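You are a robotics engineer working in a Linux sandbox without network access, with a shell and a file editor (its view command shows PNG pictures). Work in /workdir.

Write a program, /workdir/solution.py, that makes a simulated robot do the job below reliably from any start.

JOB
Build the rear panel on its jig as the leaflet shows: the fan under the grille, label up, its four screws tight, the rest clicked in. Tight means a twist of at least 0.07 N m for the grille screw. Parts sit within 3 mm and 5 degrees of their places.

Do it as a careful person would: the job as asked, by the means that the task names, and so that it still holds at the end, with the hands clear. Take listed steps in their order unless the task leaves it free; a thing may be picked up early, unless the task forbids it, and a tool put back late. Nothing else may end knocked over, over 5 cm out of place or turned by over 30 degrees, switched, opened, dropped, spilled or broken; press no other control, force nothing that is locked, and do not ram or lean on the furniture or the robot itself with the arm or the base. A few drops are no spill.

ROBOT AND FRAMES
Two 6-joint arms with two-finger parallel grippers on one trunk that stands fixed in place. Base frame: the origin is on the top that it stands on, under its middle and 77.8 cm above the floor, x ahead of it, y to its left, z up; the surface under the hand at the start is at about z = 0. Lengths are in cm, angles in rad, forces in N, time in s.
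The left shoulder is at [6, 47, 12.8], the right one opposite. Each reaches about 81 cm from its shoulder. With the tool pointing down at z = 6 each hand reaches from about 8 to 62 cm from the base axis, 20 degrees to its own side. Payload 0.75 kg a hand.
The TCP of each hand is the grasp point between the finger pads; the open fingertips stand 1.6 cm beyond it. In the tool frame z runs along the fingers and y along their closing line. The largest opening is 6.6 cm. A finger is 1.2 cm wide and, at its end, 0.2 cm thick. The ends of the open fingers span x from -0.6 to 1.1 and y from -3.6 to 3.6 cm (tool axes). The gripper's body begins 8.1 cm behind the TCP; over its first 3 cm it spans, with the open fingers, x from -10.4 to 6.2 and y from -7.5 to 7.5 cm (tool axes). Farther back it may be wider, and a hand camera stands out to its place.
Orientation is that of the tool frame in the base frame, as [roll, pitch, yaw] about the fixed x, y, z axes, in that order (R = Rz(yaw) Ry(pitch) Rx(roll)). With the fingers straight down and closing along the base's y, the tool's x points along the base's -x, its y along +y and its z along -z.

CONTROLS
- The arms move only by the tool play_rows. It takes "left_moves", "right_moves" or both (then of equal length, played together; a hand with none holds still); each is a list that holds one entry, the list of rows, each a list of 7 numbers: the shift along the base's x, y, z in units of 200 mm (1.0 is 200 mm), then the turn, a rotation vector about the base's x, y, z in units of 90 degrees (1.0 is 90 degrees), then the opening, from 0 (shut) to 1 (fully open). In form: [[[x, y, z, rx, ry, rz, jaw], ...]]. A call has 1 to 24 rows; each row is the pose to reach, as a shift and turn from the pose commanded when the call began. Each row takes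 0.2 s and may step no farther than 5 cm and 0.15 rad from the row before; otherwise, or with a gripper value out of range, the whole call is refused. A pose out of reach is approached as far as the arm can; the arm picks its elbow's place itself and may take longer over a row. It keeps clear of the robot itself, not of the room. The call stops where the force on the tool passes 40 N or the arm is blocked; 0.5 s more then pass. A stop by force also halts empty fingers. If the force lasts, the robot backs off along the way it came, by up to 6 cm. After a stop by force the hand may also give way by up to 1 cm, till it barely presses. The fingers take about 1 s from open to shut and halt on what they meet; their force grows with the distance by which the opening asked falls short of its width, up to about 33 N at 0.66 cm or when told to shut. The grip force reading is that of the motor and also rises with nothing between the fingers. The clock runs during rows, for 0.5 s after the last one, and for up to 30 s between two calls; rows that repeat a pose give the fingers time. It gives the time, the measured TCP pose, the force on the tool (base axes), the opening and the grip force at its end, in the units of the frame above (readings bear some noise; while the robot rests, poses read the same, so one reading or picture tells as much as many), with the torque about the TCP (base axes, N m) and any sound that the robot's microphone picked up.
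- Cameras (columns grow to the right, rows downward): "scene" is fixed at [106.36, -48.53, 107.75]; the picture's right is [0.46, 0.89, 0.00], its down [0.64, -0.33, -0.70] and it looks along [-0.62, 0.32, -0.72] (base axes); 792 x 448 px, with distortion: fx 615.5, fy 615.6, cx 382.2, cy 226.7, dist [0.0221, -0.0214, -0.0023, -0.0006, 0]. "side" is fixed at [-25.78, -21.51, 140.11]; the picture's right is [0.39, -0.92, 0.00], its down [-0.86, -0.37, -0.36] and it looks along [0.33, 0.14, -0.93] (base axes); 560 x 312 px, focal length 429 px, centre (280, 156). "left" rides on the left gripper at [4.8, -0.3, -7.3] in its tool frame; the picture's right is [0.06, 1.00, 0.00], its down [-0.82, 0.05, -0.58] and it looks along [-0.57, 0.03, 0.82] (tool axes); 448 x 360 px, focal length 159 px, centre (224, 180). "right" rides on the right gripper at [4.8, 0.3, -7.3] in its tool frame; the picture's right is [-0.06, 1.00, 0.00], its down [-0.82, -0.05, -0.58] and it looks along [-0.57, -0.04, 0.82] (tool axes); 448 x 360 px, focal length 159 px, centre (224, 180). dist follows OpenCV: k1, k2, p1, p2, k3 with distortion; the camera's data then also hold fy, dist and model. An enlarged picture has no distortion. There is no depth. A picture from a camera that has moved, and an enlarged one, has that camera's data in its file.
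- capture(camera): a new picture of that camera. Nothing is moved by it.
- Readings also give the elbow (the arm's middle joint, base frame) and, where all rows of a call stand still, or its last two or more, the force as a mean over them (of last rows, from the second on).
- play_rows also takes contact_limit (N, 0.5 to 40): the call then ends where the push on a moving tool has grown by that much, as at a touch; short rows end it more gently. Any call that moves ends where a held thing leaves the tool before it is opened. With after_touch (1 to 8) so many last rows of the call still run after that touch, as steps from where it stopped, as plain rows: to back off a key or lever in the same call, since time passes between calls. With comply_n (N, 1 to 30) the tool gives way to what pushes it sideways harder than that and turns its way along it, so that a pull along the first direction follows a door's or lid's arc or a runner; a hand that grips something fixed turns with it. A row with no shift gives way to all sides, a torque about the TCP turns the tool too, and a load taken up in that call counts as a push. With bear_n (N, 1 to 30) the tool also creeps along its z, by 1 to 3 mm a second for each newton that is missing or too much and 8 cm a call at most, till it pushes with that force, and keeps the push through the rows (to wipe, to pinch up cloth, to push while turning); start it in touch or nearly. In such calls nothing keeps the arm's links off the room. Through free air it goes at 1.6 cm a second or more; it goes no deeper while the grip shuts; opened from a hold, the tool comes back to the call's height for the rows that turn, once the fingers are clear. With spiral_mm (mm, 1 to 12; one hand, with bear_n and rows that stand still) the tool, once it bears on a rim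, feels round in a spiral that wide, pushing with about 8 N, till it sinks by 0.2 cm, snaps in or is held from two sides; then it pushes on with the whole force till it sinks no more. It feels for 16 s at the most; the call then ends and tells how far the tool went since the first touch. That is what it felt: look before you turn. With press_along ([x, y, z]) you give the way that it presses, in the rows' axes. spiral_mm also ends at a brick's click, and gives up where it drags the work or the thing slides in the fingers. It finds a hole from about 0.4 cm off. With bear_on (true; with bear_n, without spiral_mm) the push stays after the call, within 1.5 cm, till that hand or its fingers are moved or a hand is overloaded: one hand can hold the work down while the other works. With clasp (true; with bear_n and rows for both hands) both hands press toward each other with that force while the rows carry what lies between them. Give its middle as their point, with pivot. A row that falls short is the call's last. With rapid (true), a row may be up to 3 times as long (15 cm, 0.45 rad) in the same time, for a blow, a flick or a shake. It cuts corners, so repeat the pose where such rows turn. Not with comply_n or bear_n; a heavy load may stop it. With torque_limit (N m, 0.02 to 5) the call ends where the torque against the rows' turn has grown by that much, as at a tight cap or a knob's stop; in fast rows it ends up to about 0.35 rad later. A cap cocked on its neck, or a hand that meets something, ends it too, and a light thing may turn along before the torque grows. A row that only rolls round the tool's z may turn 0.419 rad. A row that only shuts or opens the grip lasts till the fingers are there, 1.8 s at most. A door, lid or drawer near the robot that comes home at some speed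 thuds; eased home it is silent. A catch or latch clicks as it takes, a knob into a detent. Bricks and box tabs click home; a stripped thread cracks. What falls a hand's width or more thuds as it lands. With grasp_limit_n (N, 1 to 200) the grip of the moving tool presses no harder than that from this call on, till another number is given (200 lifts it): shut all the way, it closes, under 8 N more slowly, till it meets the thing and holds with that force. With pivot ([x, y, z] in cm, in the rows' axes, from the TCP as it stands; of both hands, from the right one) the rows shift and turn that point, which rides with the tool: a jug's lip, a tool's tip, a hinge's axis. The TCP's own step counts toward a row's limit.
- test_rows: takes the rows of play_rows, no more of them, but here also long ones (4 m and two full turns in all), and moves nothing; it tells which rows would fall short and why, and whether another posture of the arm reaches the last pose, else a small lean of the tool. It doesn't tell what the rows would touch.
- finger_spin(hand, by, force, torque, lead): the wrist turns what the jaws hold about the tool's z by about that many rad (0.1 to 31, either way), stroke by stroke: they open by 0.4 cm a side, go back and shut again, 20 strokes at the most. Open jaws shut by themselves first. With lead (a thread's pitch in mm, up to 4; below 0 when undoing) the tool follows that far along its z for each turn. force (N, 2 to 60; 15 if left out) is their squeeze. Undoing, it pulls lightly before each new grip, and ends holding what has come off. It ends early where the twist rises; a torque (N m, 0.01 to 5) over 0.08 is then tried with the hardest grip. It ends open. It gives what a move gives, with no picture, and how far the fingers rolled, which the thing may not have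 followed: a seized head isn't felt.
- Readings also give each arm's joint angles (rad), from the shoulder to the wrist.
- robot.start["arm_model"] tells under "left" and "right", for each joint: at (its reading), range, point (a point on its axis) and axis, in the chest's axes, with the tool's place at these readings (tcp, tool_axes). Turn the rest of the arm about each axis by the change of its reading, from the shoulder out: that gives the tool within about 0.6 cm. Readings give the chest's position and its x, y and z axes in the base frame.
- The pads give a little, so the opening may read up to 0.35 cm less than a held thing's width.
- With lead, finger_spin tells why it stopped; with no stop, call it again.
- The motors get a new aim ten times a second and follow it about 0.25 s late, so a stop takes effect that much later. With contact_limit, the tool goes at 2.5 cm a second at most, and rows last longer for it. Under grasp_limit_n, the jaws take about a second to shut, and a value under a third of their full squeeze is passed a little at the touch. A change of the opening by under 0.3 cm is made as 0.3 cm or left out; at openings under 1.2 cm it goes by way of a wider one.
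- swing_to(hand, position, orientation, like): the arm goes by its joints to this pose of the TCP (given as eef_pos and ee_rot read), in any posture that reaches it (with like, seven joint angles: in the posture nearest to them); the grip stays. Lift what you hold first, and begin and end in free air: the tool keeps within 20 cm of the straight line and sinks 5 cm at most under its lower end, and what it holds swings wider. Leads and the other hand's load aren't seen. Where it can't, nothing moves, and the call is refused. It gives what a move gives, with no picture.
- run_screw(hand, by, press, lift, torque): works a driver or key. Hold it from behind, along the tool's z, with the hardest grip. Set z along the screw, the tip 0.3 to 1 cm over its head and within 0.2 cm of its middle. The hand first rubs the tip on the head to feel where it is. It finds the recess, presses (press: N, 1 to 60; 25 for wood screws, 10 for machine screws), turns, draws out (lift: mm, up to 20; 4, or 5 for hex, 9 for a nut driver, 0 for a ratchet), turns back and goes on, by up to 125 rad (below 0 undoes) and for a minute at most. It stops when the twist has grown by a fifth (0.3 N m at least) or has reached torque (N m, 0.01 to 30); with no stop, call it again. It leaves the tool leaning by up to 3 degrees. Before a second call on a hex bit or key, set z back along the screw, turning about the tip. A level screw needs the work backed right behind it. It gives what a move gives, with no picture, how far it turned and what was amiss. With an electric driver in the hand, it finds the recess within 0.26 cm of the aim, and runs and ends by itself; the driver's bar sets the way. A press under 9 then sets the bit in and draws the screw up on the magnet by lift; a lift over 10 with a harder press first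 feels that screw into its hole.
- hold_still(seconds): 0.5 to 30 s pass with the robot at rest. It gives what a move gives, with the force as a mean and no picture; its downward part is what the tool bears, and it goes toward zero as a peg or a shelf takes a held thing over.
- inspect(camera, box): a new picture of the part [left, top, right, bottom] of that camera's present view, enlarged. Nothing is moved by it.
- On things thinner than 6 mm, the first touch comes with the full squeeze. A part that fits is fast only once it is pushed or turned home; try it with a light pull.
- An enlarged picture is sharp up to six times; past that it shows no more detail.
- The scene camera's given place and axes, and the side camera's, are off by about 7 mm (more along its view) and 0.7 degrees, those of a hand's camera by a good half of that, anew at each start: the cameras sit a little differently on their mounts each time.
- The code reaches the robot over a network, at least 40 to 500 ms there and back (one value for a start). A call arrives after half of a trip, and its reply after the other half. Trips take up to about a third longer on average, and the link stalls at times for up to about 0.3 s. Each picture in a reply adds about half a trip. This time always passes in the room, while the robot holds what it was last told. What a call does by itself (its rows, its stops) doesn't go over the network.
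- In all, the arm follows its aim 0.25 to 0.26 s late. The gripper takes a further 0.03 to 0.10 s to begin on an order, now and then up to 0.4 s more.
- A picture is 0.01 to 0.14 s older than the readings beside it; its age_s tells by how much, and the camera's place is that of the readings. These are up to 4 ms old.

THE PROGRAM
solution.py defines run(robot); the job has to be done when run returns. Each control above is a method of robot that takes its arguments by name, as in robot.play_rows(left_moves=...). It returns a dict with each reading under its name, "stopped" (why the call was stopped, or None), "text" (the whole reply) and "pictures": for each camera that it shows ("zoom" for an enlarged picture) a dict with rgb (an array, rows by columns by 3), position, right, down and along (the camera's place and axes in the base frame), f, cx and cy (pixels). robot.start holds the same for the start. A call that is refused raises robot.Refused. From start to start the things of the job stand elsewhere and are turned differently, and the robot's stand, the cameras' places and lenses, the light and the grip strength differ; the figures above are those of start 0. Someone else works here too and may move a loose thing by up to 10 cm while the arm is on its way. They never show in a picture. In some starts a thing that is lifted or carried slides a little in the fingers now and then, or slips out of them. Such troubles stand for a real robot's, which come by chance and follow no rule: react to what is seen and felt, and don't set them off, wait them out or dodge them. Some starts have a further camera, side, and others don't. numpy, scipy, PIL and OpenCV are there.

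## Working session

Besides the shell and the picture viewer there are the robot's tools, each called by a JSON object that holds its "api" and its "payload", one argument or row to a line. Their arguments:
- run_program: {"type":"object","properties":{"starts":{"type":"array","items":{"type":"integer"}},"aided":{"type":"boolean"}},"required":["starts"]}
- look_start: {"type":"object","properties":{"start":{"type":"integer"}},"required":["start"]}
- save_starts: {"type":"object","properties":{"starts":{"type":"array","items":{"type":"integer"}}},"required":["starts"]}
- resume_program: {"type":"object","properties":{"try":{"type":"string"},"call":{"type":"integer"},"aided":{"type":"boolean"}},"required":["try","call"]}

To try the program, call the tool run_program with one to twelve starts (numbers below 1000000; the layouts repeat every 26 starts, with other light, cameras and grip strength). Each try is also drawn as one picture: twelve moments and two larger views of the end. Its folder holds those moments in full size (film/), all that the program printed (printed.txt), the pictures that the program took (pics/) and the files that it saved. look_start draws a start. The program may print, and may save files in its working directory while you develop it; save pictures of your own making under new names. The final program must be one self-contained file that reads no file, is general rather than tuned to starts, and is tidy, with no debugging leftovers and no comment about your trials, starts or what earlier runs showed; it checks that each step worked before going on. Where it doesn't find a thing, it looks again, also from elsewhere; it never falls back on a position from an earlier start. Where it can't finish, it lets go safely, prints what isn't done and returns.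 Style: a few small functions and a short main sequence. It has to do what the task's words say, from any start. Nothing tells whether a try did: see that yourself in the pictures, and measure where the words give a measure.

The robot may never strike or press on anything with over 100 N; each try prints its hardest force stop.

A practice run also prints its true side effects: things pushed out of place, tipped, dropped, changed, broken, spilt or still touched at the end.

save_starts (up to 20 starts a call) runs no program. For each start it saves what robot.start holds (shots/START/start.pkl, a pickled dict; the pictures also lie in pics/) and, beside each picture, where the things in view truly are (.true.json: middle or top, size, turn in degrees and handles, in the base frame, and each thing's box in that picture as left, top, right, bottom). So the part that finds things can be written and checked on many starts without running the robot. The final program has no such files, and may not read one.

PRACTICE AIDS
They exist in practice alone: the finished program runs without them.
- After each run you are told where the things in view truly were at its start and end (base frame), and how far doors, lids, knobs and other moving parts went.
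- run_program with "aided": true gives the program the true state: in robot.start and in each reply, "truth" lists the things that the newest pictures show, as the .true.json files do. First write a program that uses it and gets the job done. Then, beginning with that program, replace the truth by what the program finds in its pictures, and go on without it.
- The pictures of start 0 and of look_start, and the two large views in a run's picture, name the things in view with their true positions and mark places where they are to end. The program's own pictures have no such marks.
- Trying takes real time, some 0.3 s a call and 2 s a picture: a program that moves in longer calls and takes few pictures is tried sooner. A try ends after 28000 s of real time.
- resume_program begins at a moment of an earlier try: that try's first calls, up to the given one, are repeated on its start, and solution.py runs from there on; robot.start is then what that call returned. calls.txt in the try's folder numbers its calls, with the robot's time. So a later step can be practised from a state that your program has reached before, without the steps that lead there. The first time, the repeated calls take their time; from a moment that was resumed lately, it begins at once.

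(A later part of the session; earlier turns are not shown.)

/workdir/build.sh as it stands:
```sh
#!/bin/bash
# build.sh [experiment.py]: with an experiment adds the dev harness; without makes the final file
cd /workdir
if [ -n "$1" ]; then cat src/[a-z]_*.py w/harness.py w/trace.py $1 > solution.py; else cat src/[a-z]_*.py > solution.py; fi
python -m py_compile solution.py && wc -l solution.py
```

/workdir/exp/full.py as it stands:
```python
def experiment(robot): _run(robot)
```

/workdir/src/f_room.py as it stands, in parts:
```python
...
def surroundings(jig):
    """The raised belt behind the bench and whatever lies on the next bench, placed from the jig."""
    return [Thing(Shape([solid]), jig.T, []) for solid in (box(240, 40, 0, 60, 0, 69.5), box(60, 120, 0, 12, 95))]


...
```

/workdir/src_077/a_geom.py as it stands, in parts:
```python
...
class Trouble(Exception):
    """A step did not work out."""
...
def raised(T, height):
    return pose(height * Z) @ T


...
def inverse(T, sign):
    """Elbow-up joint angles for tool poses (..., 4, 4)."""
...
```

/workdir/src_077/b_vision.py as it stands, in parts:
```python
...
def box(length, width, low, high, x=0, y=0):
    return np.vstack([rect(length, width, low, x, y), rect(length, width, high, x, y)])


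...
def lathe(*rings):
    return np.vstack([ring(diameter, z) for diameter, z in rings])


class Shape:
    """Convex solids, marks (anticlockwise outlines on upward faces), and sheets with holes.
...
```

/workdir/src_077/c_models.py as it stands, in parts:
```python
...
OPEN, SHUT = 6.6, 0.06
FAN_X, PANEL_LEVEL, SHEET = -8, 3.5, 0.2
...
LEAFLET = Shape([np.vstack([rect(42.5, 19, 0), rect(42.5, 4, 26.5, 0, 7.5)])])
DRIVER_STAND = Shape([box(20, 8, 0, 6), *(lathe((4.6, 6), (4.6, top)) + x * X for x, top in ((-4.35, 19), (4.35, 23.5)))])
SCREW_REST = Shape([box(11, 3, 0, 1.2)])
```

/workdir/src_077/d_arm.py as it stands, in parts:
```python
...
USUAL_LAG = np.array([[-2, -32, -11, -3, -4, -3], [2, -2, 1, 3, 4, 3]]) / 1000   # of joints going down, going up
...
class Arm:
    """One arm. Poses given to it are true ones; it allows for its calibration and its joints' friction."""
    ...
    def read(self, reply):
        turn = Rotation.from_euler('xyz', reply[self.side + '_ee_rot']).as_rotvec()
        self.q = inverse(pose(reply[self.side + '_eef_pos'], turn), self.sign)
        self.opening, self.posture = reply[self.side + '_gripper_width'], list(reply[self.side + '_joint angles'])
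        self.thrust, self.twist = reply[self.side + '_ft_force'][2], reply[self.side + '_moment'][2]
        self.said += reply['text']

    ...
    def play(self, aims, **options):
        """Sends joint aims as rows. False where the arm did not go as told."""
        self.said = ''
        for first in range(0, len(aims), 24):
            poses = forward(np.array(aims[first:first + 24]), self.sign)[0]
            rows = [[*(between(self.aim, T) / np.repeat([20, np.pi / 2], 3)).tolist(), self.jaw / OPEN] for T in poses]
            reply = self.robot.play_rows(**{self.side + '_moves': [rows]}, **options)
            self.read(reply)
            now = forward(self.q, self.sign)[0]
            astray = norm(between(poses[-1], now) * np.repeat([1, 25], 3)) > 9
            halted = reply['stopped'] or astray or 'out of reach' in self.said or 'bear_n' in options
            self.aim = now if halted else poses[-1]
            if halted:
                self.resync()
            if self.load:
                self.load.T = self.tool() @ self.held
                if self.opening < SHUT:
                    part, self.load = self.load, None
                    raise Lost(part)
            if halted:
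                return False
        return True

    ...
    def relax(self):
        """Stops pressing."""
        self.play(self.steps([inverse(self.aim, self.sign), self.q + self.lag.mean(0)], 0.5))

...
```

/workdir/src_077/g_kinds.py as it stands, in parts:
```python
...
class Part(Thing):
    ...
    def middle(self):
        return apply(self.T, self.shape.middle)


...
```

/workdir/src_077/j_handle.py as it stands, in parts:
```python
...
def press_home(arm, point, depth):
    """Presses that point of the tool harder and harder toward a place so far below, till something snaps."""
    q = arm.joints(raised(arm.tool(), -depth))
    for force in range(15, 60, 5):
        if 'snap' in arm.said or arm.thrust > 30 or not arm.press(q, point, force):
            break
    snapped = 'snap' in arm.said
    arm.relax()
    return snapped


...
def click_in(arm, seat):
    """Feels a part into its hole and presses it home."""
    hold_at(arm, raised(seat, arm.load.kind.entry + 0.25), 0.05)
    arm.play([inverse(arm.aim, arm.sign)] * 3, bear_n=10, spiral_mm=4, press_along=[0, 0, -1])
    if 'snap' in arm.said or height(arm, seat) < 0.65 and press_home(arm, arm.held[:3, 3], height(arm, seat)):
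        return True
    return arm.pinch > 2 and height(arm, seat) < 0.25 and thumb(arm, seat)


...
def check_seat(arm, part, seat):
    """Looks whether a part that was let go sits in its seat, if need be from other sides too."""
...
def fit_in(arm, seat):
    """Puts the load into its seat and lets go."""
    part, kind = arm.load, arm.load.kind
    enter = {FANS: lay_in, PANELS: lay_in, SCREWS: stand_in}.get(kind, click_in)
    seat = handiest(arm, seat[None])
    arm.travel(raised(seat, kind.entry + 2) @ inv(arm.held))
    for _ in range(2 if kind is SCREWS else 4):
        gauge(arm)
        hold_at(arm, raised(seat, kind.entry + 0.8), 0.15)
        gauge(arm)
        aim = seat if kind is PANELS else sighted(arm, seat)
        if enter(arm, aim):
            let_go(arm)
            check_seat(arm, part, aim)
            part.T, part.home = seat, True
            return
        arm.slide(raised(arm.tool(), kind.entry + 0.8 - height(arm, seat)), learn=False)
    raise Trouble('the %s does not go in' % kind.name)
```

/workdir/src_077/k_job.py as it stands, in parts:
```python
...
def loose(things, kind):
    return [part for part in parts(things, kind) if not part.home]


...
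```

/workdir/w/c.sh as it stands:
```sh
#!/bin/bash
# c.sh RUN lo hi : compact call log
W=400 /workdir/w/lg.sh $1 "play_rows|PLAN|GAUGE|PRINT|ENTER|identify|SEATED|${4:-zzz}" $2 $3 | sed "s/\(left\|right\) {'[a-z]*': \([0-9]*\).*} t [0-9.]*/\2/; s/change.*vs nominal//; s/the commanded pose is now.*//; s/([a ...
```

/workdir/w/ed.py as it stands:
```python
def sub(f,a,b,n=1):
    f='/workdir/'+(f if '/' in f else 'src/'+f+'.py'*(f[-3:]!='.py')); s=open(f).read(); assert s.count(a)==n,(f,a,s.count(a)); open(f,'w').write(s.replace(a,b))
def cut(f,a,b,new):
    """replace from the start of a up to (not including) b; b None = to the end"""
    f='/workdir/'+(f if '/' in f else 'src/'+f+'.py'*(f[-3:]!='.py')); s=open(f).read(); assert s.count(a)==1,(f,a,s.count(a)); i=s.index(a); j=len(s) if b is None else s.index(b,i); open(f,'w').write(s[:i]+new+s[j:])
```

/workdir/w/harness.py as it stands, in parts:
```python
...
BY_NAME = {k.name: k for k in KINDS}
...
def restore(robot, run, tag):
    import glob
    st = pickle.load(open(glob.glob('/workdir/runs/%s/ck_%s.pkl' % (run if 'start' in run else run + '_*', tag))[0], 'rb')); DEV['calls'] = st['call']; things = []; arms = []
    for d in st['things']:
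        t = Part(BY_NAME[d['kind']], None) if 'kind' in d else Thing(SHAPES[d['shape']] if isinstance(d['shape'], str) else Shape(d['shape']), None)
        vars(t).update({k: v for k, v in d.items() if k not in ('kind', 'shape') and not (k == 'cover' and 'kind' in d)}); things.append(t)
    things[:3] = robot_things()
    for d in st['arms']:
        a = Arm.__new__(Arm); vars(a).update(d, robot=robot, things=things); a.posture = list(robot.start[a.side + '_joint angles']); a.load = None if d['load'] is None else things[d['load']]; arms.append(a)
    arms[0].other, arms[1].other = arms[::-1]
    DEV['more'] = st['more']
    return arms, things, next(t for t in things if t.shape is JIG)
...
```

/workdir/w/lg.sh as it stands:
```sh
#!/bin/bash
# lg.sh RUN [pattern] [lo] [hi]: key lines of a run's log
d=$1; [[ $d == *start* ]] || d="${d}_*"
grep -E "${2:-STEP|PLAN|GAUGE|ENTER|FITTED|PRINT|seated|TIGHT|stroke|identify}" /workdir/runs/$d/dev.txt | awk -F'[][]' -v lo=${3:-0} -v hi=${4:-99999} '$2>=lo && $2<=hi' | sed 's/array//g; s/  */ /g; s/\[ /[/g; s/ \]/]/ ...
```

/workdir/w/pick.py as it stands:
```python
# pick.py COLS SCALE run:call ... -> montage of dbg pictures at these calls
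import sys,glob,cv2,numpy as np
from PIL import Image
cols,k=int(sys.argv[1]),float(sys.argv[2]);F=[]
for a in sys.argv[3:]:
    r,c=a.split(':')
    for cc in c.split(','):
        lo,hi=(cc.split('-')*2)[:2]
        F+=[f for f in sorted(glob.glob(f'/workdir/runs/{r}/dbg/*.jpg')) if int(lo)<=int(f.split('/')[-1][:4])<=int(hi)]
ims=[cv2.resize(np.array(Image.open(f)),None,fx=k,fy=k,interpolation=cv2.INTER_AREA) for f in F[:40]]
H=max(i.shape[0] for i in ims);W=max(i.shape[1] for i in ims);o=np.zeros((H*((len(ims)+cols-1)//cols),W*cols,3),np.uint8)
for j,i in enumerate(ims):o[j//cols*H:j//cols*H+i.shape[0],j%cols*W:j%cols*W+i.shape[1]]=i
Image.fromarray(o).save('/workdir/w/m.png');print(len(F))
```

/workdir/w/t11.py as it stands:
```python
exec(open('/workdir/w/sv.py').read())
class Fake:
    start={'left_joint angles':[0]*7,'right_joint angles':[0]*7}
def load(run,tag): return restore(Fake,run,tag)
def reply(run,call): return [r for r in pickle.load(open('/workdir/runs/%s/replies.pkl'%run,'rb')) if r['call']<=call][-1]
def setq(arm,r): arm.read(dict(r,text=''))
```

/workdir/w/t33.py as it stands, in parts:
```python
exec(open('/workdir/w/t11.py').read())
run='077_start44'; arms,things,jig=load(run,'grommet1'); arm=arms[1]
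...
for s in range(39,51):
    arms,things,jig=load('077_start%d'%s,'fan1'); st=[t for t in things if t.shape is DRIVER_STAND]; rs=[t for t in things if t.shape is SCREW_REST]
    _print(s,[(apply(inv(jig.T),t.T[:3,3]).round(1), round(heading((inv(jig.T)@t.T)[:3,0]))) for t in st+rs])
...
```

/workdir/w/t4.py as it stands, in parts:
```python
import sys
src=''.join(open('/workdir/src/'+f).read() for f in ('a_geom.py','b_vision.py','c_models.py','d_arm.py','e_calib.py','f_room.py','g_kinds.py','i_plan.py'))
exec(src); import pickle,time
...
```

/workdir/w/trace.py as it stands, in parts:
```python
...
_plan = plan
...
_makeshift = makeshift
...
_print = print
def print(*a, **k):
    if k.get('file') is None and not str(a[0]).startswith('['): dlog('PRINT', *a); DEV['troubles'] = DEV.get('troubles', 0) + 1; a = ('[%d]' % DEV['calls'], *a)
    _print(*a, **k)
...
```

```bash
cd /workdir && python - <<'EOF'
exec(open('/workdir/w/ed.py').read())
cut('c_models', "DRIVER_STAND =", "SCREW_REST", "DRIVER_STAND = Shape([box(20, 8.5, 0, 6, 0, -0.25), lathe((4.6, 6), (4.6, 20)) - (4.35, 0.5, 0), box(5.2, 6.2, 6, 23.5, 4.35, -0.8)])\n")
EOF
for a in "39 1025 1135" "49 1030 1130" "50 1060 1240"; do set -- $a; echo == $1; W=135 w/lg.sh 077_start$1 "STEP|PLAN|GAUGE|ENTER|PRINT|THUMB|SEATED" $2 $3 | sed 's/change.*vs nominal//'; done
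```

```text
== 39
[1026] SEATED port blank [0.05 -0.04 0.06 -0.02 -0.02 -0.36] ([18.7, -9.2, 4.0], 90.0, 0)
[1026] STEP fit grommet 1
[1026] PLAN grommet right from [5.1 -10. 0.7] to [23.2 -6.7 3.] z 1.00 final True lean 0 0 w 2.3 0.5 s
[1037] GAUGE grommet  [-0.06 0.04 0.07 -2.42 -2.01 -0.09] w 2.03 depth 10.18
[1041] GAUGE grommet  [-0.06 0.06 0.07 -3.31 -1.82 -0.64] w 2.03 depth 10.18
[1043] GAUGE grommet  [0.03 0.01 -0.04 -0.04 -0.25 -0.74] w 2.11 depth 10.04
[1057] ENTER click_in True [-0.02 -0.03 -0.03 1.85 -1.47 -0.37] [-0.7, -1.2, -6.0] False
[1060] SEATED grommet [-0.04 -0.04 -0.01 -0.55 -0.28 -0.16] ([23.2, -7.0, 3.7], -112.0, 0)
[1060] STEP fit grommet 2
[1060] PLAN grommet right from [21.3 -27.5 0.8] to [23.2 -11.1 3.] z 1.00 final True lean 0 0 w 2.3 0.4 s
[1062] PRINT fit grommet 2: the grommet is not where it was
[1068] PLAN grommet right from [23.1 -33.7 0.8] to [34. -8. 0.] z 1.00 final False lean 40 40 w 2.3 0.6 s
[1076] GAUGE grommet  [-0.04 0.03 0.08 0.13 -0.4 0.09] w 2.03 depth 9.85
[1087] PLAN grommet right from [34. -8.1 0.7] to [23.2 -11.1 3.] z 1.00 final True lean 0 0 w 2.3 0.5 s
[1101] GAUGE grommet  [0.01 -0.02 0.04 -0.3 0.4 0.05] w 2.03 depth 10.13
[1103] GAUGE grommet  [0.03 -0.04 -0. 0.37 0.29 0.04] w 2.03 depth 10.08
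[1105] GAUGE grommet  [-0.01 0. 0.07 0.6 -0.09 -0.28] w 2.12 depth 10.16
[1118] ENTER click_in True [0.01 0. -0.02 2.43 -1.22 -0.02] [0.5, -0.2, -3.7] False
[1121] SEATED grommet [-0.01 -0.04 -0.02 -0.57 -0.18 0.07] ([23.2, -11.4, 3.7], -63.0, 0)
[1121] STEP fit slot blank 1
[1121] PLAN none slot blank [8.88 -0.93 0.84]
[1121] PLAN makeshift right w 0.47 lean 27 room 0.43
== 49
[1033] GAUGE grommet  [-0.03 0.05 -0.04 -2.9 -0.32 -0.69] w 2.15 depth 10.13
[1046] THUMB
[1060] PRINT fit grommet 1: the grommet does not click
[1060] STEP clear the jig
[1061] PLAN grommet right from [27.8 -2.2 3.9] to [40. -8. 0.] z 1.00 final False lean 4 0 w 2.3 0.6 s
[1069] GAUGE grommet  [-0. 0. 0.05 -0.33 0.69 0.33] w 2.15 depth 10.11
[1076] STEP fit grommet 1
[1076] PLAN grommet right from [40.1 -8. 0.6] to [27.8 -2.1 3.] z 1.00 final True lean 0 0 w 2.3 0.5 s
[1084] GAUGE grommet  [0.1 -0.03 -0.02 -1.3 1.13 0.84] w 2.06 depth 10.00
[1086] GAUGE grommet  [0.1 -0.02 -0.03 -1.49 0.99 1.51] w 2.06 depth 9.99
[1088] GAUGE grommet  [0.07 0.03 0.04 -2.06 0.88 1.78] w 2.12 depth 10.06
[1105] ENTER click_in True [0.01 0.04 -0.04 2.53 -0.49 0.31] [1.4, 3.9, -0.3] False
[1108] SEATED grommet [-0. -0.05 -0.02 -0.44 0.34 0.] ([28.2, -2.0, 3.7], -75.0, 0)
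[1108] STEP fit grommet 2
[1108] PLAN grommet right from [9.1 -25.1 0.8] to [27.8 -6.5 3.] z 1.00 final True lean 0 0 w 2.3 0.5 s
[1120] GAUGE grommet  [0.02 -0.04 -0.07 -0.46 -0.15 0.08] w 2.06 depth 9.99
[1122] GAUGE grommet  [0.04 -0.03 -0.09 -0.63 0.16 0.28] w 2.06 depth 9.97
[1125] GAUGE grommet  [-0.01 0.02 -0.01 -0.85 -0.54 -0.12] w 2.15 depth 10.06
== 50
[1062] GAUGE grommet  [-0.06 0.03 0.14 -3. -1.64 -0.15] w 2.04 depth 9.71
[1065] GAUGE grommet  [-0.3 -0.04 0.1 2.46 -18.26 0.05] w 2.04 depth 9.73
[1070] GAUGE grommet  [-0.3 -0.06 0.14 3.13 -16.89 0.04] w 2.04 depth 9.77
[1081] THUMB
[1094] PRINT fit grommet 1: the grommet does not click
[1094] STEP clear the jig
[1095] PLAN grommet right from [23.5 -7. 3.7] to [34. -8. 0.] z 1.00 final False lean 1 0 w 2.3 0.7 s
[1107] GAUGE grommet  [-0.04 -0.01 -0.04 -0.3 -0.64 0.21] w 2.12 depth 9.56
[1115] STEP fit grommet 1
[1115] PLAN grommet right from [33.9 -8.2 0.8] to [23.5 -7.1 3.] z 1.00 final True lean 0 0 w 2.3 0.5 s
[1126] GAUGE grommet  [-0.09 0.03 0.14 -2.84 -2.31 0.39] w 2.04 depth 9.72
[1128] GAUGE grommet  [-0.09 0.04 0.13 -3.59 -2.49 1.08] w 2.04 depth 9.72
[1131] GAUGE grommet  [-0.33 0.02 -0.42 0.24 -33.21 -0.39] w 2.0 depth 9.29
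[1139] ENTER click_in False [-0.07 0.04 0.84 1.42 -0.12 -4.89] [3.6, 7.1, 2.5] False
[1141] GAUGE grommet  [-0.32 0.03 -0.45 -0.11 -33.31 0.04] w 2.12 depth 9.26
[1144] GAUGE grommet  [-0.32 0.04 -0.44 -0.52 -33.25 0.06] w 2.12 depth 9.26
[1149] ENTER click_in False [-0.02 0.03 0.92 1.04 0.39 -4.86] [0.1, 1.2, 0.0] False
[1151] GAUGE grommet  [-0.32 0.04 -0.45 -0.65 -33.11 0.15] w 2.12 depth 9.26
[1153] GAUGE grommet  [-0.32 0.05 -0.45 -0.76 -33.12 -0.01] w 2.12 depth 9.26
[1158] ENTER click_in False [-0.05 0.02 0.95 1.32 0.72 -4.59] [-4.6, -6.0, -2.0] False
[1160] GAUGE grommet  [-0.32 0.05 -0.45 -0.97 -33.15 0.01] w 2.12 depth 9.26
[1162] GAUGE grommet  [-0.31 0.06 -0.45 -1.14 -33.06 0.08] w 2.12 depth 9.26
[1168] ENTER click_in False [-0.05 0.03 0.85 2.21 -0.4 -4.66] [4.8, 8.7, 4.5] False
[1169] PRINT fit grommet 1: the grommet does not go in
[1169] STEP clear the jig
[1180] STEP fit grommet 1
[1180] PLAN none grommet [21.31 -39.77 0.8]
[1180] PLAN makeshift right w 1.9999999999999998 lean 30 room 0.47
[1200] PLAN grommet right from [33.8 -16.5 0.9] to [23.5 -7.1 3.] z 1.00 final True lean 1 0 w 2.3 0.5 s
[1211] GAUGE grommet  [-0.1 0.05 0.13 -3.78 -2.08 0.49] w 2.04 depth 9.72
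[1213] GAUGE grommet  [-0.11 0.06 0.14 -4.56 -2.48 1.38] w 2.04 depth 9.74
[1215] GAUGE grommet  [-0.1 0.06 0.14 -4.41 -2.23 1.85] w 2.04 depth 9.74
[1227] ENTER click_in True [0.01 0.07 -0.18 1.29 -1.58 -0.71] [-1.7, -4.6, -2.5] False
[1230] SEATED grommet [-0.07 0.03 -0.03 -0.68 -0.27 0.05] ([23.2, -7.0, 3.7], 91.0, 0)
[1230] STEP fit grommet 2
[1230] PLAN grommet right from [34.1 -8. 0.8] to [23.4 -11.5 3.] z 1.00 final True lean 0 0 w 2.3 0.5 s
```

```bash
cd /workdir && W=130 w/c.sh 077_start49 1034 1061 | cut -c1-125; echo; W=130 w/c.sh 077_start50 1071 1094 | cut -c1-125; grep -h "snap" runs/077_start*/dev.txt | grep -o "heard.*" | sort | uniq -c | sort -rn | head -5; grep -c THUMB runs/077*/dev.txt runs/068*/dev.txt | grep -v ":0"
```

```text
[1035] 3 [27.12,-0.84,6.56] F [-3.8,-12.5,0.4] w 2.15 30.3 
[1036] 3 [27.2,-0.8,6.5] F [1.9,8.0,2.3] w 2.15 31.1 
[1037] 3 [27.13,-1.02,6.23] F [1.2,5.1,-0.3] w 2.15 31.9 
[1038] 3 [27.17,-0.9,6.45] F [-1.9,-7.4,-2.7] w 2.15 30.7 
[1039] 3 [27.13,-0.93,5.65] F [0.4,2.5,3.6] w 2.15 31.5 stop 3 : it sank and bears again,or is held from two sides; 
[1041] 6 [27.11,-0.92,5.63] F [3.5,0.6,13.8] w 2.15 31.0 
[1042] 3 [27.11,-0.92,5.62] F [5.0,0.1,18.5] w 2.15 30.9 
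[1043] 3 [27.11,-0.91,5.61] F [6.9,4.9,24.0] w 2.15 30.4 
[1044] 3 [27.12,-0.92,5.6] F [9.8,5.5,29.5] w 2.15 30.8 
[1045] 3 [27.12,-0.92,5.6] F [9.6,4.2,33.3] w 2.12 30.4 
[1046] 3 [27.22,-0.98,5.72] F [0.0,-4.4,-1.6] w 2.15 31.2 
[1047] 3 [27.25,-0.96,5.75] F [-1.0,-3.7,-2.0] w 3.45 0.1 
[1048] 4 [26.53,-0.38,8.72] F [-0.6,-1.1,-5.5] w 3.45 0.0 
[1049] 3 [26.5,-0.35,8.83] F [0.3,0.8,-1.2] w 1.65 0.1 
[1050] 4 [27.07,-0.6,6.88] F [-1.1,-5.5,1.5] w 1.65 0.0 
[1051] 3 [27.02,-0.7,6.55] F [-3.0,-7.6,0.7] w 1.65 0.1 
[1052] 3 [27.03,-0.72,6.38] F [-0.2,-1.9,3.2] w 1.65 0.2 
[1053] 5 [26.77,-0.66,6.2] F [0.8,-6.2,7.9] w 1.74 3.3 
[1054] 3 [26.76,-0.63,6.12] F [4.5,2.0,15.9] w 1.71 2.6 
[1055] 3 [26.73,-0.62,6.09] F [5.2,3.1,21.1] w 1.74 2.6 
[1056] 3 [26.71,-0.62,6.08] F [8.0,2.4,25.1] w 1.74 3.5 
[1057] 3 [26.69,-0.59,6.07] F [4.8,-4.9,29.8] w 1.77 3.9 
[1058] 3 [26.79,-0.62,6.18] F [-0.7,-1.4,3.5] w 1.68 0.6 stop 3 : the force on the tool passed its limit at 40 N 
[1060] 1 [26.81,-0.61,6.28] F [-0.4,1.8,1.0] w 1.62 0.1 
[1060] PRINT fit grommet 1: the grommet does not click
[1061] 4 [26.78,-0.71,9.24] F [-0.5,-0.7,-5.1] w 1.65 0.1 
[1061] PLAN grommet right from [27.8 -2.2 3.9] to [40. -8. 0.] z 1.00 final False lean 4 0 w 2.3 0.6 s

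[1072] 3 [23.99,-6.48,5.7] F [4.7,11.4,-1.3] w 2.04 33.1 
[1073] 3 [23.98,-6.44,5.9] F [-2.5,-5.8,-3.0] w 2.04 33.3 
[1074] 3 [24.0,-6.4,4.97] F [2.0,1.0,6.4] w 2.12 33.1 stop 3 : it sank and bears again,or is held from two sides; 
[1076] 4 [23.99,-6.4,4.93] F [-0.8,3.8,14.1] w 2.12 33.0 
[1077] 2 [23.99,-6.4,4.92] F [-0.8,3.7,18.1] w 2.12 32.6 
[1078] 2 [23.98,-6.4,4.92] F [-0.1,8.6,23.2] w 2.12 33.5 
[1079] 2 [23.98,-6.41,4.92] F [-4.6,2.8,27.5] w 2.12 33.6 
[1080] 2 [23.99,-6.42,4.92] F [-3.3,6.0,35.4] w 2.12 33.5 
[1081] 3 [23.96,-6.4,5.01] F [-0.4,-2.6,-0.5] w 2.12 32.5 
[1082] 3 [23.8,-6.31,5.05] F [-0.9,-2.2,-0.7] w 3.44 0.0 
[1083] 4 [24.6,-5.92,7.83] F [-0.6,-0.2,-5.4] w 3.44 0.1 
[1084] 3 [24.66,-5.8,8.08] F [-4.8,-8.3,-1.9] w 1.6 0.2 
[1085] 4 [24.12,-6.16,5.92] F [4.8,9.6,-0.9] w 1.6 0.0 
[1086] 3 [24.03,-6.34,5.82] F [6.2,10.7,0.4] w 1.6 0.1 
[1087] 3 [24.05,-6.35,5.71] F [-1.2,-5.5,6.6] w 1.64 0.1 
[1088] 3 [24.07,-6.34,5.7] F [-1.6,-5.8,8.4] w 1.6 0.6 
[1089] 3 [24.1,-6.32,5.66] F [-1.3,3.5,12.2] w 1.6 0.0 
[1090] 2 [24.08,-6.32,5.62] F [-2.5,4.3,15.7] w 1.56 0.2 
[1091] 2 [24.1,-6.34,5.6] F [-1.5,6.6,20.1] w 1.56 0.0 
[1092] 2 [24.09,-6.34,5.59] F [-5.3,2.4,25.4] w 1.56 0.0 
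[1093] 2 [24.09,-6.33,5.58] F [-1.3,11.2,32.9] w 1.56 0.1 
[1094] 2 [24.02,-6.28,5.7] F [2.6,4.1,5.1] w 1.64 0.1 
[1094] PRINT fit grommet 1: the grommet does not click
     54 heard: snap
     32 heard: snap | stopped in row 3 (right hand): it sank and bears again, or is held from two sides; the commanded pose is now the measured one
     23 heard: snap | stopped in row 3 (left hand): it sank and bears again, or is held from two sides; the commanded pose is now the measured one
runs/077_start49/dev.txt:1
runs/077_start50/dev.txt:1
runs/068_start12/dev.txt:1
runs/068_start15/dev.txt:1
runs/068_start16/dev.txt:1
runs/068_start21/dev.txt:1
```

```bash
cd /workdir && grep -h "heard" runs/077_start*/dev.txt | grep -o "heard: [a-z, ]*" | sort | uniq -c; for a in "48 1005 1075" "45 190 215" "47 368 385" "47 1025 1045" "42 922 945"; do set -- $a; echo == $1; W=150 w/lg.sh 077_start$1 "PLAN|PRINT|identify|fit (rocker|screw|inlet)" $2 $3 | sed 's/moved.*at/at/' | head -14; done
```

```text
      1 heard: pop
     54 heard: snap
     55 heard: snap 
== 48
[1010] fit rocker share 0.54 at [39.15 16.65 0.4]
[1010] PRINT fit rocker 1: the rocker is not where it was
[1017] fit rocker share 0.79 at [39.19 16.65 0.49]
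[1017] fit rocker share 0.27 at [39.53 15.42 0.58]
[1017] fit rocker share 0.64 at [39.2 16.65 0.5]
[1017] fit rocker share 0.29 at [40.72 15.61 0.65]
[1017] fit rocker share 0.23 at [39.53 15.42 0.59]
[1017] fit rocker share 0.20 at [40.52 16.91 0.61]
[1017] fit rocker share 0.21 at [40.08 17.21 0.62]
[1017] fit rocker share 0.35 at [40.47 15.92 0.56]
[1017] identify 0.88 ('rocker', ([40.12, 16.12, 0.63]), ([0.86, -0.49, 0.14])) area 12486
[1017] PLAN rocker left from [40.1 16.1 0.6] to [40. 8. 0.] z 1.00 final False lean 22 60 w 2.19 1.8 s
[1019] fit rocker share 0.76 at [39.2 16.6 0.45]
[1027] fit rocker share 0.82 at [39.3 16.68 3.47]
== 45
[191] fit screw share 0.54 at [24.34 -3.47 4.19]
[197] fit screw share 0.57 at [16.75 -18.24 0.25]
[197] PLAN screw right from [32. -9.2 1.4] to [9.4 -11.7 0.2] z 0.26 final False lean 0 0 w 1.4 2.6 s
[199] fit screw share 0.03 at [31.34 -8.67 1.19]
[199] PRINT clear the jig: the screw is not where it was
[208] identify 0.81 ('screw', ([25.05, -5.03, 1.38]), ([0.67, -0.7 , 0.26])) area 2243
[208] PLAN screw right from [25. -5. 1.4] to [10.6 -11.7 0.2] z 0.26 final False lean 3 3 w 0.85 2.8 s
[210] fit screw share 0.48 at [24.57 -4.6 1.13]
== 47
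[368] fit screw share 0.81 at [28.39 8.06 3.05]
[368] STEP fit screw 4
[368] PLAN screw left from [-1.5 67.7 0.4] to [10.6 9.7 0.2] z 0.26 final False lean 25 6 w 1.4 2.6 s
[374] fit screw share 0.01 at [-1.53 66.99 0.2]
[374] PRINT fit screw 4: the screw is not where it was
[379] identify 0.57 ('screw', ([-7.69, 58.44, 0.38]), ([0.88, -0.39, 0.26])) area 1290
[379] identify 0.00 None area 3798
[379] identify 0.57 ('screw', ([-4.95, 63.04, 0.38]), ([0.78, 0.56, 0.26])) area 1817
== 47
[1030] fit rocker share 0.83 at [27.87 11.65 2.54]
[1030] STEP fit inlet 1
[1030] PLAN inlet left from [14.2 15.4 1.2] to [23.9 11.7 1.9] z 1.00 final True lean 0 0 w 3.1 0.1 s
[1032] fit inlet share 0.00 at [14.22 15.41 -0.03]
[1032] PRINT fit inlet 1: the inlet is not where it was
[1037] fit inlet share 1.00 at [11.81 24.84 -0.03]
[1037] fit inlet share 0.83 at [11.81 24.84 -0.02]
[1037] identify 1.00 ('inlet', ([11.81, 24.84, 1.22]), ([-0., -0., 1.])) area 17155
[1037] PLAN inlet left from [11.8 24.8 1.2] to [23.9 11.7 1.9] z 1.00 final True lean 0 0 w 3.1 0.1 s
[1039] fit inlet share 0.74 at [11.83 24.84 -0.02]
== 42
[924] fit screw share 0.70 at [18.39 -1.28 2.82]
[924] STEP fit rocker 1
[924] PLAN rocker left from [-2.5 17.2 0.7] to [17.5 18.9 0.6] z 0.14 final False lean 2 2 w 2.19 5.9 s
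[929] fit rocker share 0.48 at [-3.01 18.09 0.58]
[929] PRINT fit rocker 1: the rocker is not where it was
[934] fit rocker share 0.73 at [-3.08 18.17 0.6]
[934] fit rocker share 0.19 at [-3.52 17.1 0.6]
[934] fit rocker share 0.57 at [-3.08 18.17 0.58]
[934] fit rocker share 0.22 at [-2.29 16.48 0.62]
[934] fit rocker share 0.19 at [-3.43 16.94 0.63]
[934] fit rocker share 0.14 at [-1.69 17.71 0.59]
[934] fit rocker share 0.20 at [-1.85 17.84 0.61]
[934] fit rocker share 0.27 at [-2.37 16.87 0.64]
[934] identify 0.84 ('rocker', ([-2.56, 17.24, 0.75]), ([0.48, -0.87, 0.14])) area 13703
```

```bash
cd /workdir && grep "heard: pop" runs/0[67]*_start*/dev.txt | cut -c1-200; f=$(grep -l "heard: pop" runs/077_start*/dev.txt); n=$(grep "heard: pop" $f | sed 's/^\[\([0-9]*\)\].*/\1/'); grep -E "^\[($(seq -s'|' $((n-18)) $((n+2))))\]" $f | grep -v "follow\| fit " | sed "s/play_rows //; s/{.*}//; s/stopped in.*//" | cut -c1-150
```

```text
runs/065_start0/dev.txt:[1478] play_rows right {'right_moves': 3} t 2913.2 [26.35, -18.82, 7.22] F [0.1, -0.1, -6.4] w 0.38 33.1  heard: pop
runs/068_start23/dev.txt:[981] play_rows right {'right_moves': 4} t 1925.4 [27.93, -1.35, 8.75] F [0.6, -2.1, -5.6] w 2.12 33.1  heard: pop
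runs/077_start48/dev.txt:[1154] play_rows right {'right_moves': 3} t 2286.0 [28.84, -2.54, 5.02] F [-1.8, -3.3, -0.8] w 2.15 33.1  heard: pop
[1136] right  t 2249.5 [45.08, -20.64, 2.31] F [0.9, 1.5, 0.3] w 2.03 33.7  
[1137] right  t 2251.3 [45.06, -20.62, 4.78] F [1.5, 0.9, -5.5] w 2.03 32.9  
[1138] GAUGE grommet change [ 0.02 -0.08  0.07 -0.49  0.47  0.06] vs nominal [ 0.05 -0.06 -0.19  0.25  0.54  0.04] w 2.03 depth 10.26
[1139] right  t 2256.3 [28.95, -2.38, 7.56] F [1.4, 2.3, 2.3] w 2.03 32.7  
[1140] GAUGE grommet change [-0.01 -0.    0.01  0.03  0.08  0.42] vs nominal [ 0.06 -0.05 -0.2   0.16  0.57 -0.37] w 2.03 depth 10.25
[1141] right  t 2258.8 [28.85, -2.46, 6.27] F [-0.9, -2.2, 1.5] w 2.11 33.3  
[1142] GAUGE grommet change [-0.01  0.08 -0.09  0.98 -0.16 -0.39] vs nominal [ 0.    0.01 -0.1  -0.34 -0.28  0.01] w 2.11 depth 10.35
[1144] right  t 2262.1 [28.77, -2.39, 5.8] F [-5.2, -10.0, -0.7] w 2.15 32.9  
[1145] right  t 2263.6 [28.84, -2.29, 6.01] F [-2.7, -5.2, -2.6] w 2.15 33.2  
[1146] right  t 2265.2 [28.98, -2.4, 5.94] F [2.5, 5.5, 0.4] w 2.15 32.7  
[1147] right  t 2266.8 [28.86, -2.36, 5.91] F [1.8, 4.5, 1.1] w 2.15 32.5  
[1148] right  t 2276.8 [28.82, -2.51, 5.15] F [3.5, 6.8, 6.3] w 2.15 33.1 
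[1149] swing_to right  t 2278.0 [28.84, -2.51, 5.16] F [-1.8, -2.6, 1.4] w 2.15 32.6  
[1150] right  t 2279.9 [28.87, -2.54, 5.1] F [3.8, 5.3, 14.5] w 2.15 32.8  
[1151] right  t 2281.5 [28.88, -2.54, 5.09] F [1.6, 2.7, 20.3] w 2.15 32.5  
[1152] right  t 2283.0 [28.88, -2.54, 5.07] F [1.0, -0.3, 19.3] w 2.15 33.4  
[1153] right  t 2284.5 [28.88, -2.56, 5.03] F [-0.2, 3.8, 25.5] w 2.15 33.6  heard: snap
[1154] right  t 2286.0 [28.84, -2.54, 5.02] F [-1.8, -3.3, -0.8] w 2.15 33.1  heard: pop
[1154] ENTER click_in True [ 0.01 -0.07  0.03  1.9   0.19  0.13] [-1.8, -3.3, -0.8] False
[1155] right  t 2288.1 [28.74, -2.57, 5.08] F [-2.6, -3.3, -1.3] w 3.35 0.0  heard: snap
[1156] right  t 2289.9 [28.78, -2.69, 7.75] F [0.6, -0.2, -5.2] w 3.35 0.1  
```

```bash
cd /workdir && python - <<'EOF'
import pickle
R=pickle.load(open('/workdir/runs/077_start48/replies.pkl','rb'))
for r in R:
    if r['call'] in (1152,1153,1154): print(r['call'],{k:v for k,v in r.items() if not k.startswith(('left','right','chest'))})
EOF
grep -ho "heard: [^|]*" runs/*/dev.txt | sort | uniq -c | sort -rn | head; grep -n "said" src/*.py w/trace.py | cut -c1-140
```

```text
1152 {'stopped': None, 'time': 2283.0, 'call': 1152}
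1153 {'stopped': None, 'time': 2284.5, 'heard': 'snap', 'call': 1153}
1154 {'stopped': None, 'time': 2286.0, 'heard': 'pop', 'call': 1154}
    197 heard: snap
    190 heard: snap 
      3 heard: pop
      2 heard: pop 
      1 heard: snap', 'stops so far: 3, the hardest at 53 N', 'stopped in row 3 (left hand): it sank and bears again, or is held from two sides; the commanded pose is now the measured one']
      1 heard: pop', 'stops so far: 2, the hardest at 50 N', 'stopped in row 7 (left hand): the force on the tool passed its limit at 50 N (the readings are from after the stop); the commanded pose is now the measured one']
src/d_arm.py:47:        self.lag, self.jaw, self.other, self.parked, self.said = USUAL_LAG, OPEN, None, True, ''
src/d_arm.py:58:        self.said += reply['text']
src/d_arm.py:103:        self.said = ''
src/d_arm.py:111:            halted = reply['stopped'] or astray or 'out of reach' in self.said or 'bear_n' in options
src/j_handle.py:160:        if 'snap' in arm.said or arm.thrust > 30 or not arm.press(q, point, force):
src/j_handle.py:162:    snapped = 'snap' in arm.said
src/j_handle.py:184:    if 'snap' in arm.said or height(arm, seat) < 0.65 and press_home(arm, arm.held[:3, 3], height(arm, seat)):
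w/trace.py:25:        r = f(arm, seat); dlog('ENTER', name, r, deg(between(seat, arm.tool() @ arm.held)), force(arm), 'snap' in arm.said); r
```

```bash
cd /workdir && cat > /tmp/e3.py <<'EOF'
exec(open('/workdir/w/ed.py').read())
sub('d_arm', "        self.lag, self.jaw, self.other, self.parked, self.said = USUAL_LAG, OPEN, None, True, ''\n", "        self.lag, self.jaw, self.other, self.parked = USUAL_LAG, OPEN, None, True\n        self.latched = False                         # whether a part was last heard to snap in, not to pop out\n")
sub('d_arm', "        self.said += reply['text']\n", "        heard = str(reply.get('heard'))\n        if 'snap' in heard or 'pop' in heard:\n            self.latched = heard.rfind('snap') > heard.rfind('pop')\n")
sub('d_arm', "        self.said = ''\n", "")
sub('d_arm', "'out of reach' in self.said", "'out of reach' in reply['text']")
sub('j_handle', "if 'snap' in arm.said or arm.thrust", "if arm.latched or arm.thrust")
sub('j_handle', "    snapped = 'snap' in arm.said\n    arm.relax()\n    return snapped\n", "    arm.relax()\n    return arm.latched\n")
sub('j_handle', "    arm.play([inverse(arm.aim, arm.sign)] * 3, bear_n=10", "    arm.latched = False\n    arm.play([inverse(arm.aim, arm.sign)] * 3, bear_n=10")
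sub('j_handle', "if 'snap' in arm.said or height", "if arm.latched or height")
sub('j_handle', "            check_seat(arm, part, aim)\n", "            check_seat(arm, part, aim)\n            if enter is click_in and not arm.latched:\n                raise Trouble('the %s has sprung out again' % kind.name)\n")
sub('w/trace.py', "'snap' in arm.said", "arm.latched")
sub('w/harness.py', "a = Arm.__new__(Arm); ", "a = Arm.__new__(Arm); a.latched = False; ")
EOF
python /tmp/e3.py; ./build.sh exp/full.py; cat w/t4.py; grep -c PECK runs/077*/dev.txt | tr '\n' ' ' | sed 's/runs.077_start//g; s/.dev.txt//g'; grep -h "ENTER stand_in" runs/077*/dev.txt | awk '{print $4}' | sort | uniq -c
```

```text
1867 solution.py
import sys
src=''.join(open('/workdir/src/'+f).read() for f in ('a_geom.py','b_vision.py','c_models.py','d_arm.py','e_calib.py','f_room.py','g_kinds.py','i_plan.py'))
exec(src); import pickle,time
np.set_printoptions(precision=2,suppress=True,linewidth=200)
NAMES = {'exhaust fan': 'fan', 'rear panel': 'panel', 'grille screw': 'screw', 'power inlet': 'inlet', 'snap-in rocker': 'rocker', 'grommet': 'grommet', 'port blank': 'port blank', 'slot blank': 'slot blank'}
BY={k.name:k for k in KINDS}
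def true_part(t):
    k = BY[NAMES[t['name']]]; R = spin(Z, t['yaw'] + 90 * (k is SLOT_BLANKS)); 
    rest=min(k.rests,key=lambda r:abs(np.degrees(np.arccos(r[2,2]))-t['tilt']))
    return Part(k, pose((*t['centre'][:2],float(k is SCREWS and t['centre'][2]>1.1))) @ R @ rest)
L=pickle.load(open('/workdir/w/layouts.pkl','rb'))
def world(s):
    J,ts=L[s]; things=robot_things(); arms=[]
    for side in('left','right'):
        a=Arm.__new__(Arm); a.side=side; a.sign=1 if side=='right' else -1; a.things=things; a.errors=np.zeros(14); a.load=None; a.jaw=OPEN; arms.append(a)
    things.append(Thing(JIG,J)); ps=[true_part(t) for t in ts if t['name'] in NAMES]; things+=ps
    d=[t for t in ts if 'screwdriver' in t['name']]
    sy=(d[0]['centre'][1]+(4.35 if 'elec' in d[0]['name'] else -4.35)) if d else -38; sx=d[0]['centre'][0] if d else 29.5
    things+=[Thing(DRIVER_STAND,pose((sx,sy,0))@spin(Z,-90)),Thing(SCREW_REST,pose((sx-14.5,sy+4.25,0))@spin(Z,-90))]
    l=[t for t in ts if 'leafl' in t['name']]; P=parts(things,PANELS)[0].T
    things.append(Thing(LEAFLET,pose((*l[0]['centre'][:2],0))@spin(Z,l[0]['yaw']) if l else pose((P[0,3]+19,P[1,3],0))@spin(Z,-90)))
    return arms,things,J
def tilt(T): return round(np.degrees(np.arccos(np.clip(-T[2,2],-1,1))))
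def moves(arms,p,goal,direct=True):
    out=''
    for k in range(5):
        r=plan(arms,p,goal,direct,0)
        if not r:
            t0=time.time()
            try: arm,G,w=makeshift(arms,p)
            except Trouble: return out+' FAIL@%s'%p.T[:2,3].round()
            sk=min(norm(between(tw@G,g)[3:]) for g in p.kind.grips for tw in p.kind.twins[:1]); T=p.T@G
            return out+'<<MS %s%d roll %.2f skew %.2f w %.2f %.0fs>>'%(arm.side[0],tilt(T),T[2,1],sk,w,time.time()-t0)
        arm,g,a,b,final=r
        G=p.kind.grips[g]; out+='%s%d/%d '%(arm.side[0].upper(),tilt(a@G),tilt(b@G))
        q=min(arm.joints(a@G)[2],arm.joints(b@G)[2])
        if q<.7: out+='(q3 %.2f)'%q
        p.T=b
        if -.6<b[2,2]<-.1: p.T=pose((*b[:2,3],0))@spin(Z,heading(b[:3,2]))@SCREWS.rests[0]
        if final or not direct: return out
    return out+'LOOP'
if __name__=='__main__':
  for s in map(int,sys.argv[1:]):
    arms,things,J=world(s); F=J@pose(PANEL_LEVEL*Z); t0=time.time(); o=[]
    for p in parts(things,SCREWS):
        if p.middle()[2]>1.1: o.append('clear '+moves(arms,p,F@SCREWS.seats[0],False))
    for k in KINDS:
        o.append(k.name[:4]+': '+', '.join(moves(arms,p,F@seat) for p,seat in zip(parts(things,k),k.seats)))
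    print(s,'%.0fs'%(time.time()-t0),' | '.join(o),flush=True)
39:4 40:4 41:5 42:5 43:15 44:6 45:4 46:4 47:4 48:9 49:4 50:4       2 False
     48 True
```

```bash
cd /workdir && W=140 w/lg.sh 077_start43 "GAUGE|PECK|fit panel|ENTER" 515 635 | sed 's/change.*vs nominal//' | head -24; python w/pick.py 4 0.7 077_start43:526-545
```

```text
[516] GAUGE screw  [0.02 -0.06 0.07 2.58 0.7 -1.24] w 0.8 depth 10.39
[517] fit panel share 0.74 moved [0.04 -0.01 -0.04 -0.08 0.3 0.18] at [21.03 -7.03 3.46]
[517] fit panel share 0.81 moved [0. -0.03 -0. -0. -0. -0.] at [21.03 -7.06 3.46]
[528] PECK
[531] GAUGE screw  [0.04 -0.05 0.06 2.11 3.17 -0.81] w 0.8 depth 10.40
[537] PECK
[540] GAUGE screw  [0.05 -0.04 0.05 1.63 6.06 -0.39] w 0.8 depth 10.42
[547] PECK
[550] GAUGE screw  [0.05 -0.03 0.06 1.32 7.18 -0.1] w 0.8 depth 10.44
[559] PECK
[562] GAUGE screw  [0.07 -0.02 0.03 0.95 9.49 0.32] w 0.8 depth 10.43
[574] PECK
[577] GAUGE screw  [0.11 -0. -0.05 0.35 12.27 0.84] w 0.8 depth 10.38
[578] ENTER stand_in False [0.13 -0.07 0.74 -2.48 -0.58 -0.12] [0.7, 1.7, -4.5] False
[580] GAUGE screw  [0.12 -0. -0.07 0.34 12.87 0.81] w 0.77 depth 10.36
[582] GAUGE screw  [0.12 0. -0.08 0.29 12.36 0.86] w 0.77 depth 10.34
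[583] fit panel share 0.71 moved [0.04 -0. -0.08 0.08 0.2 0.24] at [21.03 -7.02 3.42]
[583] fit panel share 0.79 moved [-0. -0.03 -0. 0. 0. -0.] at [21.03 -7.05 3.42]
[586] PECK
[589] GAUGE screw  [0.13 0. -0.1 0.05 14.22 0.94] w 0.77 depth 10.34
[594] PECK
[597] GAUGE screw  [0.12 0. -0.08 -0.15 15.51 1.02] w 0.77 depth 10.38
[604] PECK
[607] GAUGE screw  [0.1 0.01 -0.06 -0.18 15.75 0.96] w 0.77 depth 10.41
2
```

View /workdir/w/m.png

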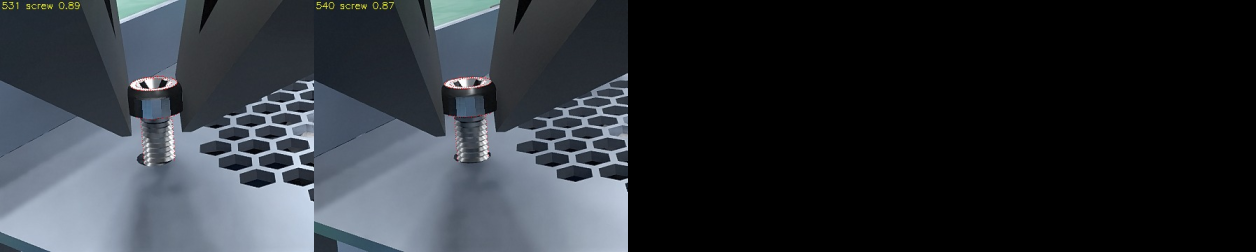

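```bash
cd /workdir && sed -i 's/things.append(Thing(JIG,J)); ps=/things+=[Thing(JIG,J)]+surroundings(Thing(JIG,J)); ps=/; s/pose((sx,sy,0))@spin/pose((sx+.4,sy,0))@spin/' w/t4.py && (python w/t4.py $(seq 0 12) > /tmp/p1.txt & python w/t4.py $(seq 13 25) > /tmp/p2.txt; wait); cat /tmp/p1.txt /tmp/p2.txt | grep -o "^[0-9]* \|[a-z]*: [^|]*\(FAIL\|LOOP\|<<MS\)[^|]*" | tr '\n' ' ' | cut -c1-1500
```

```text
0  scre:  FAIL@[33. -9.], R39/36 , <<MS r8 roll 0.03 skew 0.72 w 1.10 3s>>  1  2  3  4  5  6  7  8  grom: <<MS r10 roll -0.02 skew 0.13 w 2.00 18s>>, R0/0   9  10  scre: R3/3 R45/30 , R18/2 R45/30 , L45/30 , <<MS r29 roll 0.04 skew 0.79 w 0.85 1s>>  11  12  rock:  FAIL@[61. 18.]  13  scre: <<MS r18 roll 0.02 skew 0.72 w 1.40 2s>>, R45/30 , R3/3 R45/30 , R3/3 R45/30   slot: <<MS r29 roll 0.00 skew 0.28 w 0.97 24s>>, L0/0 R0/0 , L0/0 R0/0 , L0/0 R0/0  14  scre: <<MS r2 roll 0.02 skew 0.51 w 1.35 3s>>, R19/0 R45/30   15  16  17  18  scre: R0/0 R45/30 , R0/0 R45/30 , R39/36 ,  FAIL@[34. -4.]  slot: L0/0 R0/0 , <<MS l11 roll 0.03 skew 0.15 w 0.47 10s>>, R0/0 , L0/0 R0/0  19  fan:  FAIL@[56. 26.]  scre:  FAIL@[19. 12.], R45/30 , R45/30 , R45/30   20  21  22  scre: R45/31 , R0/0 R45/30 , <<MS l24 roll 0.02 skew 0.34 w 1.40 7s>>  23  rock: <<MS l25 roll -0.07 skew 0.44 w 2.69 1s>>  24  grom: <<MS r34 roll 0.15 skew 0.37 w 2.00 12s>>, R0/0   slot: L0/0 R0/0 , L0/0 R0/0 , <<MS l50 roll -0.01 skew 0.17 w 0.47 12s>>, L0/0 R0/0  25  slot: <<MS l22 roll -0.03 skew 0.25 w 0.97 8s>>, L0/0 , L10/10 (q3 0.62), L10/10 R0/0  
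```

```bash
cd /workdir && cat > w/t34.py <<'EOF'
"""plans from real checkpoints with the present models"""
exec(open('/workdir/w/t11.py').read())
import sys
for a in sys.argv[1:]:
    run,tag,name=a.split(':'); arms,things,jig=load(run,tag); kind=BY_NAME[name.replace('_',' ')]
    if not any(t.T is jig.T and t is not jig for t in things): things+=surroundings(jig)
    for p in loose(things,kind):
        r=_plan(arms,p,raised(jig.T,PANEL_LEVEL)@kind.seats[0],True,0)
        if r: o='%s final %s'%(r[0].side,r[4])
        else:
            try: o='makeshift '+_makeshift(arms,p)[0].side
            except Trouble: o='FAIL'
        _print(a,p.middle().round(1),o)
EOF
python w/t34.py 068_start12:rocker1:rocker 069_start0:screw1:screw 068_start18:screw1:screw 077_start45:fan1:fan 069_start19:fan1:fan 077_start39:grommet2:grommet 077_start44:grommet1:grommet 077_start47:screw1:screw
```

```text
068_start12:rocker1:rocker [62.  18.6  0.9] left final False
069_start0:screw1:screw [-4.5 66.9  0.4] left final False
069_start0:screw1:screw [ 10.1 -20.2   0.4] right final True
069_start0:screw1:screw [33.4 -8.4  0.7] makeshift right
069_start0:screw1:screw [ 37.  -18.8   0.4] right final False
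068_start18:screw1:screw [34.6 -4.6  0.4] right final True
068_start18:screw1:screw [15.6 -9.5  0.4] right final False
068_start18:screw1:screw [ 19.2 -13.    0.4] right final False
068_start18:screw1:screw [  6.8 -13.8   0.4] right final False
077_start45:fan1:fan [56.6 26.1  1.1] left final True
069_start19:fan1:fan [56.6 26.1  1.1] left final True
077_start39:grommet2:grommet [ 21.3 -27.5   0.8] right final True
077_start44:grommet1:grommet [ 27.1 -34.3   0.7] right final True
077_start44:grommet1:grommet [ 13.5 -31.    0.8] right final True
077_start47:screw1:screw [-1.5 67.7  0.4] left final False
077_start47:screw1:screw [24.  20.   0.4] left final True
077_start47:screw1:screw [14.6 -4.4  0.4] right final False
077_start47:screw1:screw [ 25.4 -39.1   0.4] makeshift right
```

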